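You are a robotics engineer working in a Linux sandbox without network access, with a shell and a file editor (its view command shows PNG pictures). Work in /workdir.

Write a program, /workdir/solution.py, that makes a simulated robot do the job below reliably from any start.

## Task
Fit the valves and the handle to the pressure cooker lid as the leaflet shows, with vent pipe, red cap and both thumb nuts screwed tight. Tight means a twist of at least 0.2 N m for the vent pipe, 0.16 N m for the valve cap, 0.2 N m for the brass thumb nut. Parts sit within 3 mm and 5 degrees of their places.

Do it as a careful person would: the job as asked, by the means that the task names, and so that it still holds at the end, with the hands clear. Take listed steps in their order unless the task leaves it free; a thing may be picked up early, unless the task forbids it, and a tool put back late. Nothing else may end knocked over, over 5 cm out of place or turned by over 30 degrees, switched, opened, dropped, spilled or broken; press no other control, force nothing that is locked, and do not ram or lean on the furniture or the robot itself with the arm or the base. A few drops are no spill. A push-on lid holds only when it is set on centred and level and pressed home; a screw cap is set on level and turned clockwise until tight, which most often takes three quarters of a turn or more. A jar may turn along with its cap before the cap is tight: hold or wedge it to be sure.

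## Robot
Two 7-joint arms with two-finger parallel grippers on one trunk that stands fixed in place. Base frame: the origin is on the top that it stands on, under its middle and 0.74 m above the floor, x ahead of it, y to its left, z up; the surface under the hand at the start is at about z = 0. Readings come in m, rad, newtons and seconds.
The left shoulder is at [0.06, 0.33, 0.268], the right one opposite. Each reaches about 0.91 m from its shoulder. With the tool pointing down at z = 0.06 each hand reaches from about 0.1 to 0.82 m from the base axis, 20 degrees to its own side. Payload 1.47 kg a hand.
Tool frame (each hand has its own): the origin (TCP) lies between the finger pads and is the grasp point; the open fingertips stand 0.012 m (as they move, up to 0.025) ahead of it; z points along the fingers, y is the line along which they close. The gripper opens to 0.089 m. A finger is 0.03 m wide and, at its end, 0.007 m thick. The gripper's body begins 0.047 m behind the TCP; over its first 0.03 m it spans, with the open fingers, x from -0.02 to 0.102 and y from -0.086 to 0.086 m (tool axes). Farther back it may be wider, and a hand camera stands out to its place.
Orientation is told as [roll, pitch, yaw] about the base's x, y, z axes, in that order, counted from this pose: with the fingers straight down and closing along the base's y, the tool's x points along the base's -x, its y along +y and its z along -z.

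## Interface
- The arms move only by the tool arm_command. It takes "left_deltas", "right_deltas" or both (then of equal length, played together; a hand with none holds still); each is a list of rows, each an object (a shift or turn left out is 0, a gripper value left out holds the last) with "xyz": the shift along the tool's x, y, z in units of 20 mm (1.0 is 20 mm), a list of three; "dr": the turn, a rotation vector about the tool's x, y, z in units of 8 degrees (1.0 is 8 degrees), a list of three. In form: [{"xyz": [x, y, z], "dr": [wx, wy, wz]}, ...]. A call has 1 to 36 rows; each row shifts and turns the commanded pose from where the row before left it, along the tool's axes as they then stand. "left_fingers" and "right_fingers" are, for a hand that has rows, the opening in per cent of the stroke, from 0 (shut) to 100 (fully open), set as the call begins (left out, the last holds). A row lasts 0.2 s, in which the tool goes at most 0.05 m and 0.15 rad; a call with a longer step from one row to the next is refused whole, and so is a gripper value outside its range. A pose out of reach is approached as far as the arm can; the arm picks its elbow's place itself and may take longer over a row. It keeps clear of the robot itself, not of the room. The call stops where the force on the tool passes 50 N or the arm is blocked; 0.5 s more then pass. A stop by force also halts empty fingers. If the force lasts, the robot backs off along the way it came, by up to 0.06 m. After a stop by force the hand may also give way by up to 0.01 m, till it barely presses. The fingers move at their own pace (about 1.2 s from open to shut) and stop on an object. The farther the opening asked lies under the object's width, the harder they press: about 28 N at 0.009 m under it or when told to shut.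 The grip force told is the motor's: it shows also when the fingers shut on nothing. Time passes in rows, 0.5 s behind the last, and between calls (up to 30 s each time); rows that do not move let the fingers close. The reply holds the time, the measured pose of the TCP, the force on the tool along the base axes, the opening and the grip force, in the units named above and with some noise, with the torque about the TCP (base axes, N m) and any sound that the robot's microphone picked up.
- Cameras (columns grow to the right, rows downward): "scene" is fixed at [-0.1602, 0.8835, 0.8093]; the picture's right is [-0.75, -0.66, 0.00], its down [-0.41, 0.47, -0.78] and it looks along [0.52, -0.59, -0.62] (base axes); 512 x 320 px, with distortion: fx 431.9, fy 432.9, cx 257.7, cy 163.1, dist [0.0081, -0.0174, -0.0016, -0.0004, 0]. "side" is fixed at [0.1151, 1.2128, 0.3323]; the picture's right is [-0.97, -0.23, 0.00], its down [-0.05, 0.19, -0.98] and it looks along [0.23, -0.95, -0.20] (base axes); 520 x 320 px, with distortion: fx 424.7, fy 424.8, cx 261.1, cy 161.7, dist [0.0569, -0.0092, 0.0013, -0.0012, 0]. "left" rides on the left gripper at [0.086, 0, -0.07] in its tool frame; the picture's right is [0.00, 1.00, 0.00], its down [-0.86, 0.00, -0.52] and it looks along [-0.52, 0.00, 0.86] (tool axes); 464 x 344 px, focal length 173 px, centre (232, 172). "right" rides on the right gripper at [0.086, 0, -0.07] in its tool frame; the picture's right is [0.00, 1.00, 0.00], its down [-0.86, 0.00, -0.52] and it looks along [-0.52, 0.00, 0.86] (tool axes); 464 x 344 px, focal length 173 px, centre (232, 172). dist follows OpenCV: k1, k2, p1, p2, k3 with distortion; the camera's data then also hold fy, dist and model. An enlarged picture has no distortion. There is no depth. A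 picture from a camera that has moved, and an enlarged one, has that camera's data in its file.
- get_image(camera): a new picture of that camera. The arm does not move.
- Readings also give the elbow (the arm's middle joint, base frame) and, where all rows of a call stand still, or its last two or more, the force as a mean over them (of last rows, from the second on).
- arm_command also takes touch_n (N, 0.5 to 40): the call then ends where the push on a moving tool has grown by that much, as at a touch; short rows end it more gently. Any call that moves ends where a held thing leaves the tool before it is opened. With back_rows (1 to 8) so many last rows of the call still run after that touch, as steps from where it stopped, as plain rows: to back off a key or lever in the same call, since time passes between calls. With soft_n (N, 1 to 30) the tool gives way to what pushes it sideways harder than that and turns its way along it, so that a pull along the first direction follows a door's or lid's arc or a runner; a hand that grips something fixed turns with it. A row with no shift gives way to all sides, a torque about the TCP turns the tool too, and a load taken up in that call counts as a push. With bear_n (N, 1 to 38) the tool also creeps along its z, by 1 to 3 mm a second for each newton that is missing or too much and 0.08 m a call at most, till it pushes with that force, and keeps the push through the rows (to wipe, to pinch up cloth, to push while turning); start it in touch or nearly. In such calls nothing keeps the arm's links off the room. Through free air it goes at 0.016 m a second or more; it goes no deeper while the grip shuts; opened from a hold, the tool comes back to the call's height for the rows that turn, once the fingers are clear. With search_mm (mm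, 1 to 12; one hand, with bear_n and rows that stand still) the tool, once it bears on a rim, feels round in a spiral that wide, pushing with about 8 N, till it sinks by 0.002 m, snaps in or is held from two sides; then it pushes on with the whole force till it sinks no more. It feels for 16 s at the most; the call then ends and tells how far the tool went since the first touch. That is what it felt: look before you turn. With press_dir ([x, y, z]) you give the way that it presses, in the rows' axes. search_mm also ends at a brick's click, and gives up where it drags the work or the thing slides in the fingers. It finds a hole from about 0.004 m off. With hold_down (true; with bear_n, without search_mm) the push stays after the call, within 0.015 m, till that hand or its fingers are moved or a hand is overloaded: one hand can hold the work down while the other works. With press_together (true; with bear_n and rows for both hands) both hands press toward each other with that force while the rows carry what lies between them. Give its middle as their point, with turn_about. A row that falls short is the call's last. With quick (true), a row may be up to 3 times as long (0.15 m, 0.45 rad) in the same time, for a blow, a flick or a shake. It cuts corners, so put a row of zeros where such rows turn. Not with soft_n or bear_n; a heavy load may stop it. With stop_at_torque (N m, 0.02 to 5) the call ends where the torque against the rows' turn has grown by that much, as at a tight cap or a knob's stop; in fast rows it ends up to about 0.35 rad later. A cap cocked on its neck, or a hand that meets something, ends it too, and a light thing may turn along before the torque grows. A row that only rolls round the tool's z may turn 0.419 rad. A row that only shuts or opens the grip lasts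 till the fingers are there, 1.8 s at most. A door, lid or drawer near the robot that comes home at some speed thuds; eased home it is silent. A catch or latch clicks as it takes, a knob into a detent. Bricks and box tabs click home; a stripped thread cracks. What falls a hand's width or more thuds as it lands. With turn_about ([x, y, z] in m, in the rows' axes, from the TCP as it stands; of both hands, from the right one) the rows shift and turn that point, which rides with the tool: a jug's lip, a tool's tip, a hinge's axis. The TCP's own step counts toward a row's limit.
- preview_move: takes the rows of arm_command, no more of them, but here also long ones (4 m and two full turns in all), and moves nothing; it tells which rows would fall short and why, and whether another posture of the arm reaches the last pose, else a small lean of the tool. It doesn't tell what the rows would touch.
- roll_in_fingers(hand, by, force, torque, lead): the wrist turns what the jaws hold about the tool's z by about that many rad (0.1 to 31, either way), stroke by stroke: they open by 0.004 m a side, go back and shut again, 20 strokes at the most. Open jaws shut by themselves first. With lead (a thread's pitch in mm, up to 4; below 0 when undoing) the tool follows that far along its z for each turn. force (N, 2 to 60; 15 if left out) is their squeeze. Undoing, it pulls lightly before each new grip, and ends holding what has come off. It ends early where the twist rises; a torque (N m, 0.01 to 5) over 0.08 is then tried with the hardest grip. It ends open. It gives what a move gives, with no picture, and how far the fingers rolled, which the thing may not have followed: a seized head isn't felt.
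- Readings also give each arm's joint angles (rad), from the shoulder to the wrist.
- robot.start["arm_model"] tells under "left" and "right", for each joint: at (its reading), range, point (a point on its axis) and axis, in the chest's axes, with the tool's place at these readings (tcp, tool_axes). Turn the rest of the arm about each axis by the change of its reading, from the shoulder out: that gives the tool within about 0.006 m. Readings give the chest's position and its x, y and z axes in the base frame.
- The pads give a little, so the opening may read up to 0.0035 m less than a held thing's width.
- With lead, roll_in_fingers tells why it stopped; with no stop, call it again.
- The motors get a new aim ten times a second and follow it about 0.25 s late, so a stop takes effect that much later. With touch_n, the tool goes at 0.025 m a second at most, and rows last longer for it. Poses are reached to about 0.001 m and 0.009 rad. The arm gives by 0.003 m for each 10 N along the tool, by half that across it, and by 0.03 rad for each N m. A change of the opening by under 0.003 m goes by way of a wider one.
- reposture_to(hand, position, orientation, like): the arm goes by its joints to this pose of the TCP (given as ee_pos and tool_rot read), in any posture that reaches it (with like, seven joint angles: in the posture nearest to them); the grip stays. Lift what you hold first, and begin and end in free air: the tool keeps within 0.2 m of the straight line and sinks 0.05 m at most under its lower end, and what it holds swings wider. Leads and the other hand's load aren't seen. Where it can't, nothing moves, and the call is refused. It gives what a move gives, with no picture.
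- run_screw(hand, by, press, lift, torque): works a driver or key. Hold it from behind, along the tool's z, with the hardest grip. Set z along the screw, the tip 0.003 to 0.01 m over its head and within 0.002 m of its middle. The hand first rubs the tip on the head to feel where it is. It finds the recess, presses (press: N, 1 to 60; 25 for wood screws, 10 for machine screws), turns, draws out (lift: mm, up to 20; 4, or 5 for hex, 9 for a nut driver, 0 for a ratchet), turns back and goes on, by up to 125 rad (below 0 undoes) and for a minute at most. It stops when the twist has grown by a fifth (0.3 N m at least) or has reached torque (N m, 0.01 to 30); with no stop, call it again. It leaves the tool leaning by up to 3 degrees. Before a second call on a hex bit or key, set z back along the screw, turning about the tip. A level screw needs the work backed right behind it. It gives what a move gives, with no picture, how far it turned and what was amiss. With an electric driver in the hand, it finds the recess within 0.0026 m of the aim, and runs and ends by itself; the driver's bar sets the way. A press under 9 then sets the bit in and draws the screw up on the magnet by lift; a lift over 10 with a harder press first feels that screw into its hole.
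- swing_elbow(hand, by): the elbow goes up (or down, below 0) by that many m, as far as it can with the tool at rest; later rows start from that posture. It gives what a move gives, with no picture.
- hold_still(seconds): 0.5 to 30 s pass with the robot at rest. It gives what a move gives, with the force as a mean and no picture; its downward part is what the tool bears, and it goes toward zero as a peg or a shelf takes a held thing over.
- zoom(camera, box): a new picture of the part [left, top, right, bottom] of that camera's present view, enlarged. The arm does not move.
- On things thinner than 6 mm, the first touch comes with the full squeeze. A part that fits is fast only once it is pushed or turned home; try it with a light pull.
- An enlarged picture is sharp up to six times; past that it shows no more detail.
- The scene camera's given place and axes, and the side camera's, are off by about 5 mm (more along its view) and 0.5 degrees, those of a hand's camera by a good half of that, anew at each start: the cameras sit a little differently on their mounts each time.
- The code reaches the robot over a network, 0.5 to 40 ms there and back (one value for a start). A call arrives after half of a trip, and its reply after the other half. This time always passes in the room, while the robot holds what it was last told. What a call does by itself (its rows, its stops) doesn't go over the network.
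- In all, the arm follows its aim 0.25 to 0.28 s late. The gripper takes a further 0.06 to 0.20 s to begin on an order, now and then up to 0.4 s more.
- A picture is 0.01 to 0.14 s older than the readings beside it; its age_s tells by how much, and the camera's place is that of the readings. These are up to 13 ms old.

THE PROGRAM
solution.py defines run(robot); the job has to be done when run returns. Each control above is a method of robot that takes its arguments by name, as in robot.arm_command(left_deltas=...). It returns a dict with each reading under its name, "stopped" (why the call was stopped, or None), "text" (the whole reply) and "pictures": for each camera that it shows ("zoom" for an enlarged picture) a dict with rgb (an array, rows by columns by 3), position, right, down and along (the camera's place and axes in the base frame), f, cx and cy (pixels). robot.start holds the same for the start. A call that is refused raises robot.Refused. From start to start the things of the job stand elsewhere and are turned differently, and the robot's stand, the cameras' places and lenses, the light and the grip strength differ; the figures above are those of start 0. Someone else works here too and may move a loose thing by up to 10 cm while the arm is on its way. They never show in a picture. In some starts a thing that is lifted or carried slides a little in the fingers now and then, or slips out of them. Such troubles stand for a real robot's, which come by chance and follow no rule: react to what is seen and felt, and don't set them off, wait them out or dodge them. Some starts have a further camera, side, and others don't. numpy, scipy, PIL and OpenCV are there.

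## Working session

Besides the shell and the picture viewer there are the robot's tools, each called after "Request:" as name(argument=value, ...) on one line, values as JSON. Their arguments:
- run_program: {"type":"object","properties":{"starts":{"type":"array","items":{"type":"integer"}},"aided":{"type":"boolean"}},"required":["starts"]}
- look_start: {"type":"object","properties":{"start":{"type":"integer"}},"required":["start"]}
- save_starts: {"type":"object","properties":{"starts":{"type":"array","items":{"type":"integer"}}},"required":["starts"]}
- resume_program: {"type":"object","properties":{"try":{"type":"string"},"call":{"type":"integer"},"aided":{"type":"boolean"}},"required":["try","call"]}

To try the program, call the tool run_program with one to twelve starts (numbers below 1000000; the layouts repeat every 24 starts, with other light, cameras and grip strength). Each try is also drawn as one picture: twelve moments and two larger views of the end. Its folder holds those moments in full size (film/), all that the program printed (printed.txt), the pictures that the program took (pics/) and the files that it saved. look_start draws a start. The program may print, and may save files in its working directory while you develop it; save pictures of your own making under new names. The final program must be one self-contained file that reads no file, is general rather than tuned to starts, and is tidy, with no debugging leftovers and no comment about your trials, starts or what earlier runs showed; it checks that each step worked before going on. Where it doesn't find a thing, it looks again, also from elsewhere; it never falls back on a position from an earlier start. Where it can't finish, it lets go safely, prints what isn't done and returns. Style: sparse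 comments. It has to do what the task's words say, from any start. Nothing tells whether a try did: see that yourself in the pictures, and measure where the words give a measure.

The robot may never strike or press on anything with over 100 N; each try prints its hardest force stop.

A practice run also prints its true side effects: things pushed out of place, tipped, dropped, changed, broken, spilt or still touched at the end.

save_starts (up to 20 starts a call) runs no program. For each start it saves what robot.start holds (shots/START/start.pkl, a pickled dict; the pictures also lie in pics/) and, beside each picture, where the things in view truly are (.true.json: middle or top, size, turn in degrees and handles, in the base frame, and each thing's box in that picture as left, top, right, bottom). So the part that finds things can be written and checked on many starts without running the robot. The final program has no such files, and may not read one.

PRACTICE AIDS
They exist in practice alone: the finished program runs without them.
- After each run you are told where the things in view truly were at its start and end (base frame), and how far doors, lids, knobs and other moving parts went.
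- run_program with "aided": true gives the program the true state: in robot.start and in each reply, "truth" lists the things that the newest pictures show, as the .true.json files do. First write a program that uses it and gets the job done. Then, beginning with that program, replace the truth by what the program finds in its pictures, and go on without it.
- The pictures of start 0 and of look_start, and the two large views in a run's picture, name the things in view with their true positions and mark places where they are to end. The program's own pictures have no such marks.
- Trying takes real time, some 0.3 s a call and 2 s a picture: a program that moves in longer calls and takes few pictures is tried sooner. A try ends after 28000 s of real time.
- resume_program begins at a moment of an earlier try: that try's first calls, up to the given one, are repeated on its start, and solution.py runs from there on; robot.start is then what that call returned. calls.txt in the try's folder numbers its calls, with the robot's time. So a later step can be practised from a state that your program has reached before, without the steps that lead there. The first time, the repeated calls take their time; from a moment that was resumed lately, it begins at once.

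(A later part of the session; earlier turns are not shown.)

View /workdir/s149.png

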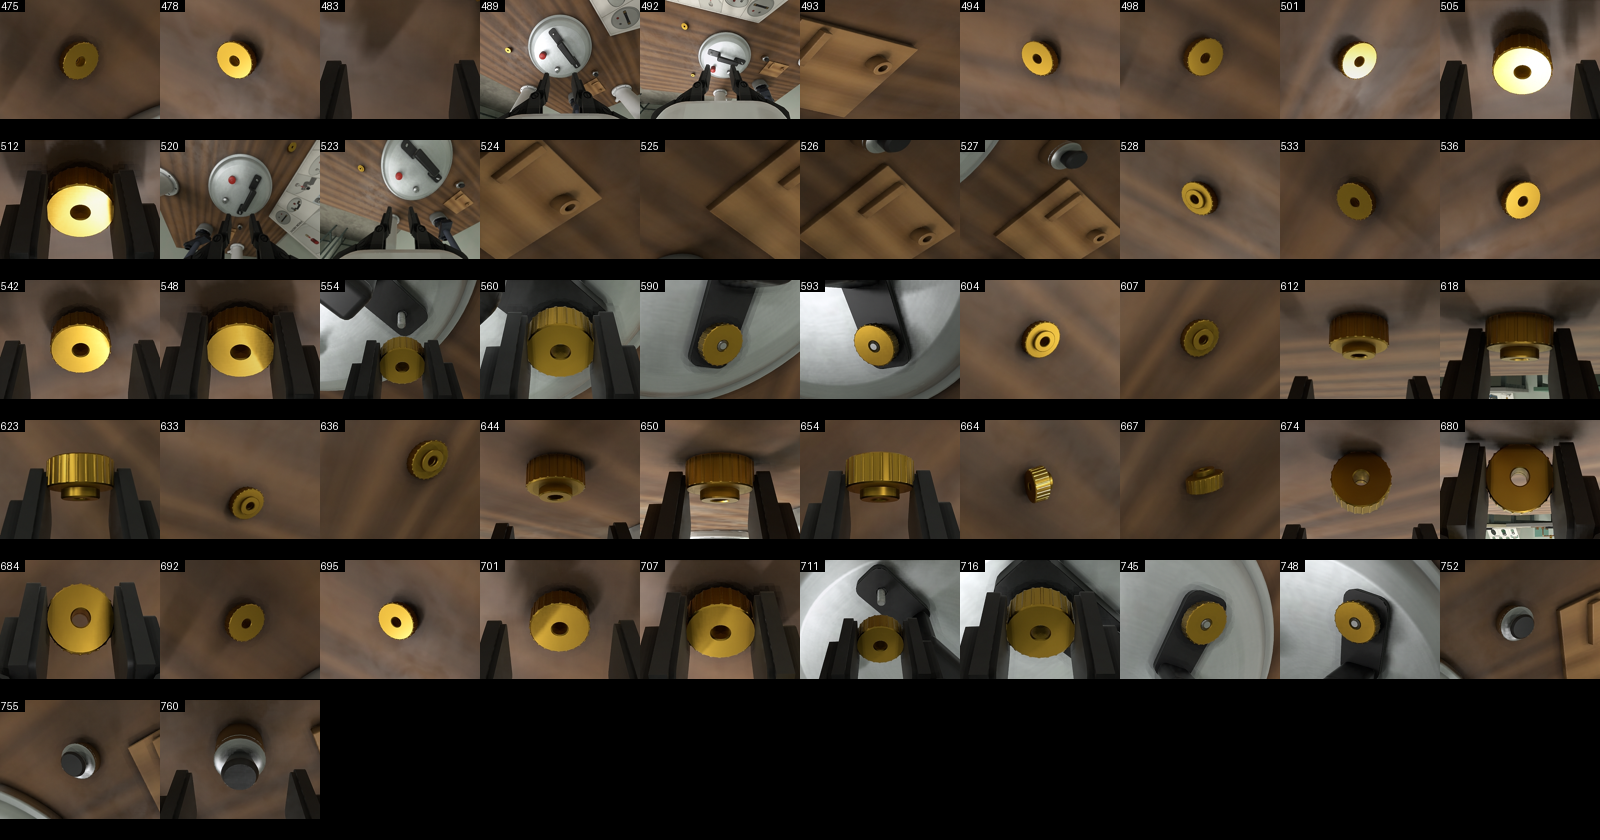

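View /workdir/s157.png

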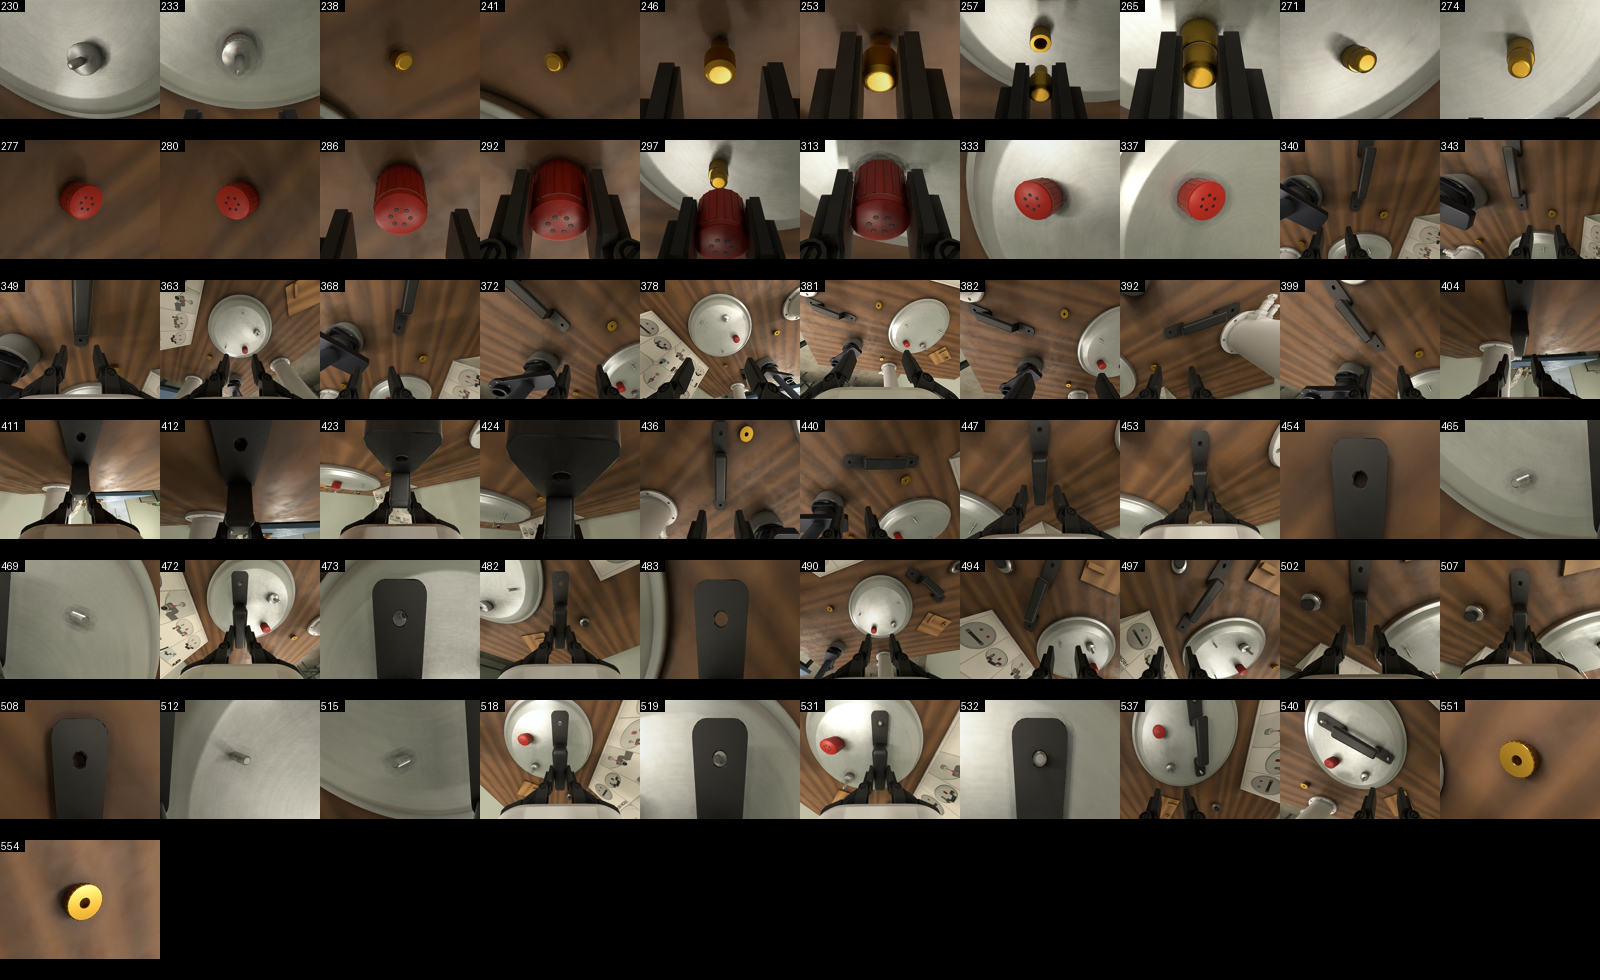

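View /workdir/s158.png

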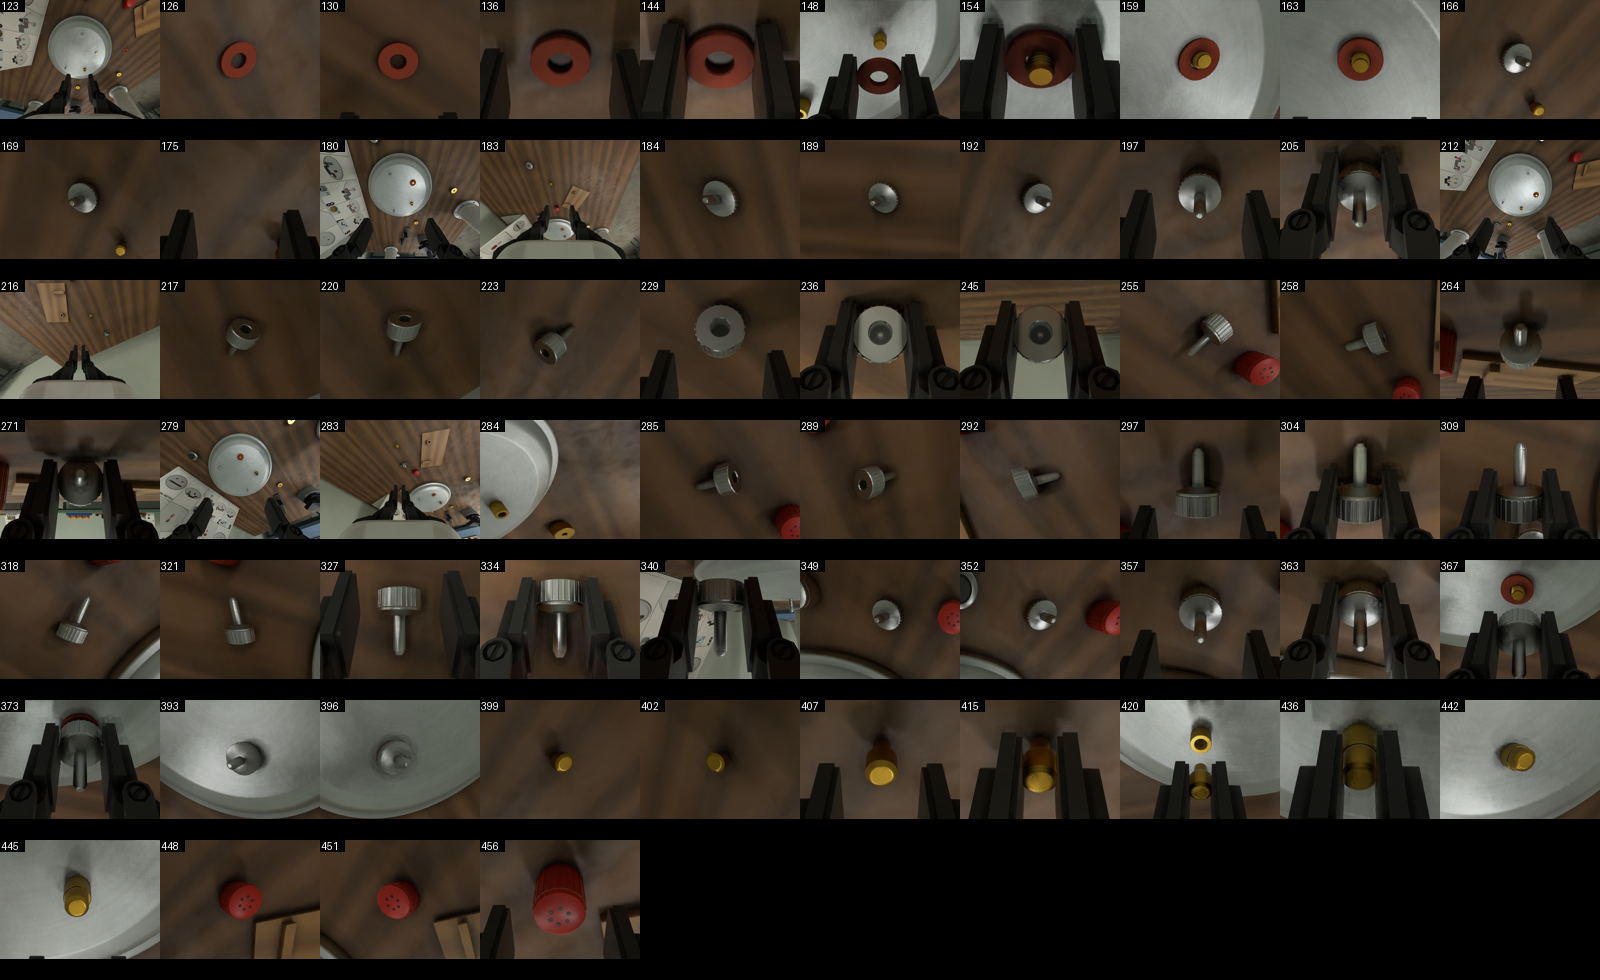

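```bash
cd /workdir && cat > sheet2.py <<'E'
import glob,os
from PIL import Image,ImageDraw
ss=[148,150,151,152,153,154,155,156,159]
S=Image.new('RGB',(512*3,320*3))
for i,s in enumerate(ss):
    im=Image.open(sorted(glob.glob(f'runs/039_start{s}/film/*.png'))[-1]).convert('RGB').resize((512,320))
    d=ImageDraw.Draw(im);d.rectangle((0,0,24,11),fill='black');d.text((1,0),str(s))
    S.paste(im,(512*(i%3),320*(i//3)))
S.save('ends039.png')
rows=[]
for s in ss:
    fs=sorted(glob.glob(f'runs/039_start{s}/pics/*.png'));last=-9
    for i,f in enumerate(fs):
        n=int(os.path.basename(f).split('_')[0])
        if 'zoom' not in f and n>115:
            if i-last>8: rows.append((s,fs[i-4:i+1]))
            last=i
S=Image.new('RGB',(1600,125*((len(rows)+1)//2)))
for r,(s,fs) in enumerate(rows):
    for j,f in enumerate(fs):
        im=Image.open(f).convert('RGB');im.thumbnail((156,120))
        d=ImageDraw.Draw(im);d.rectangle((0,0,50,11),fill='black');d.text((1,0),f'{s} {os.path.basename(f)[:3]}')
        S.paste(im,(810*(r%2)+156*j,125*(r//2)))
S.save('setbacks039.png');print([s for s,_ in rows])
E
python3 sheet2.py; cmp solution.py runs/039_start148/solution.py && echo "solution unchanged"; grep -n "open(\|truth\|pickle\|imwrite\|\.save(" solution.py
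```

```text
[148, 150, 151, 151, 152, 153, 153, 154, 155, 155, 156, 156, 159, 159, 159]
solution unchanged
```

View /workdir/ends039.png

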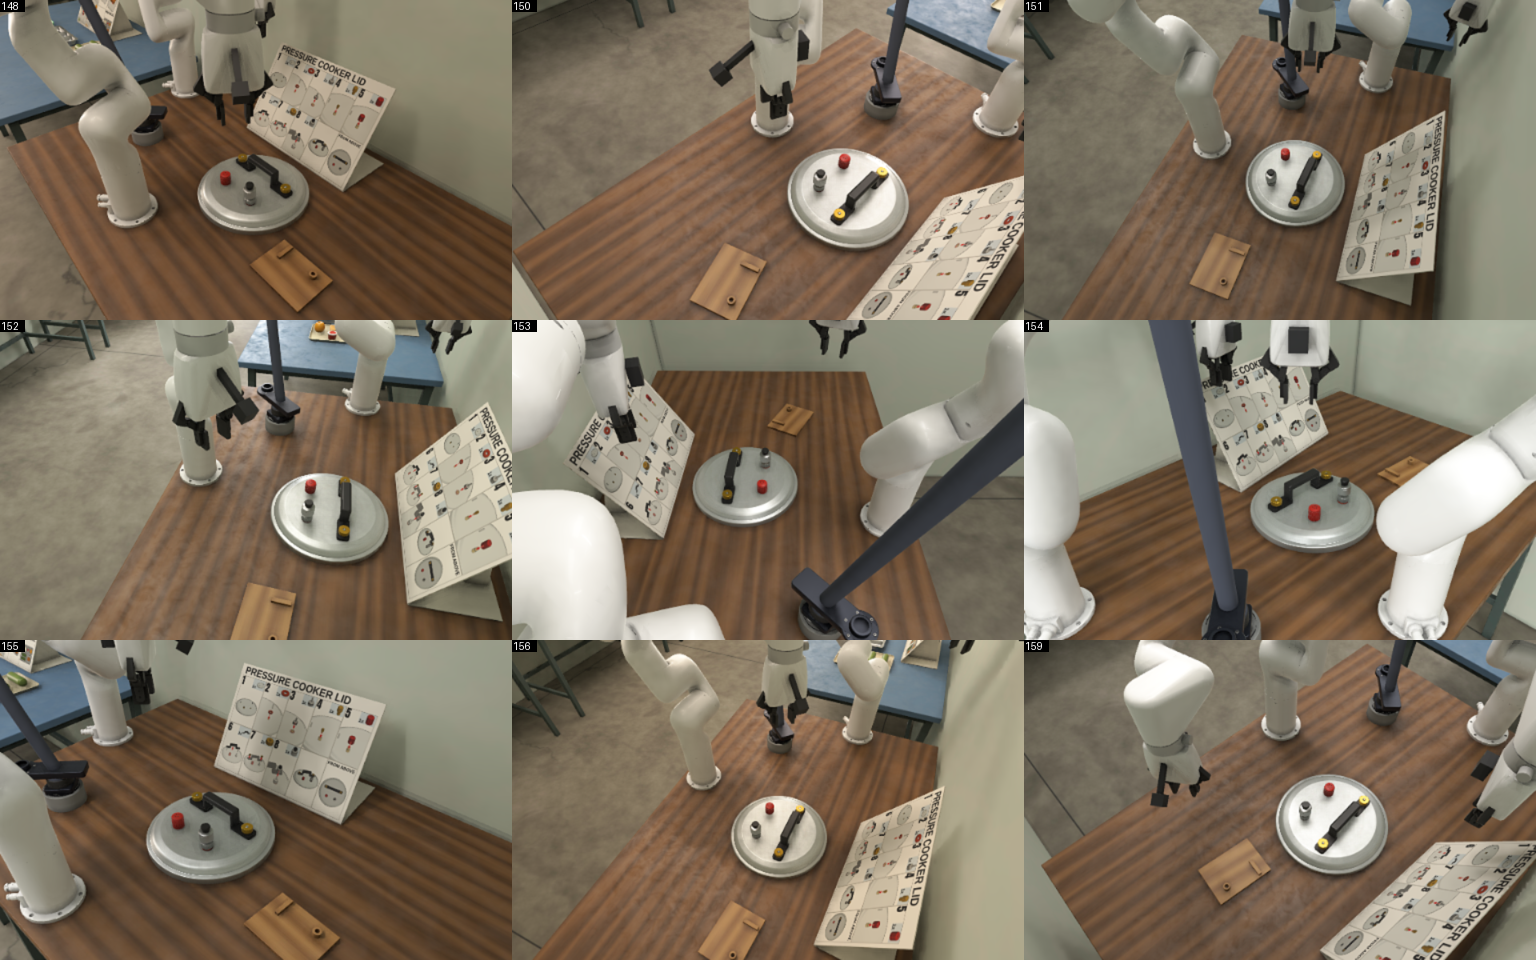

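View /workdir/setbacks039.png

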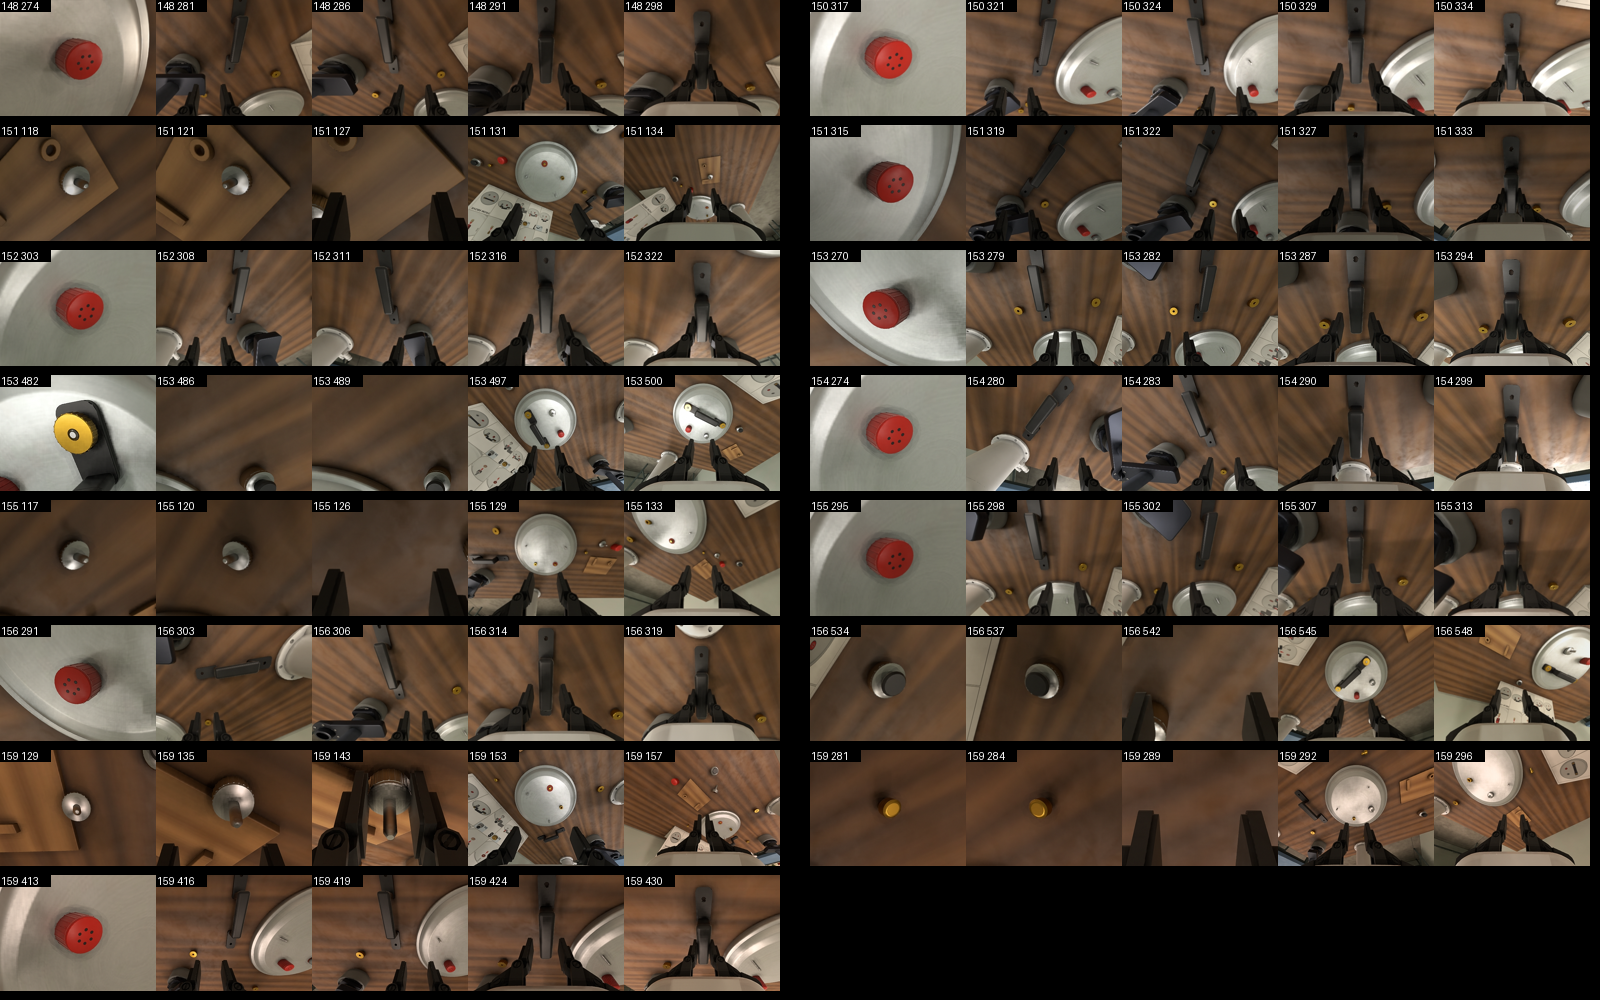

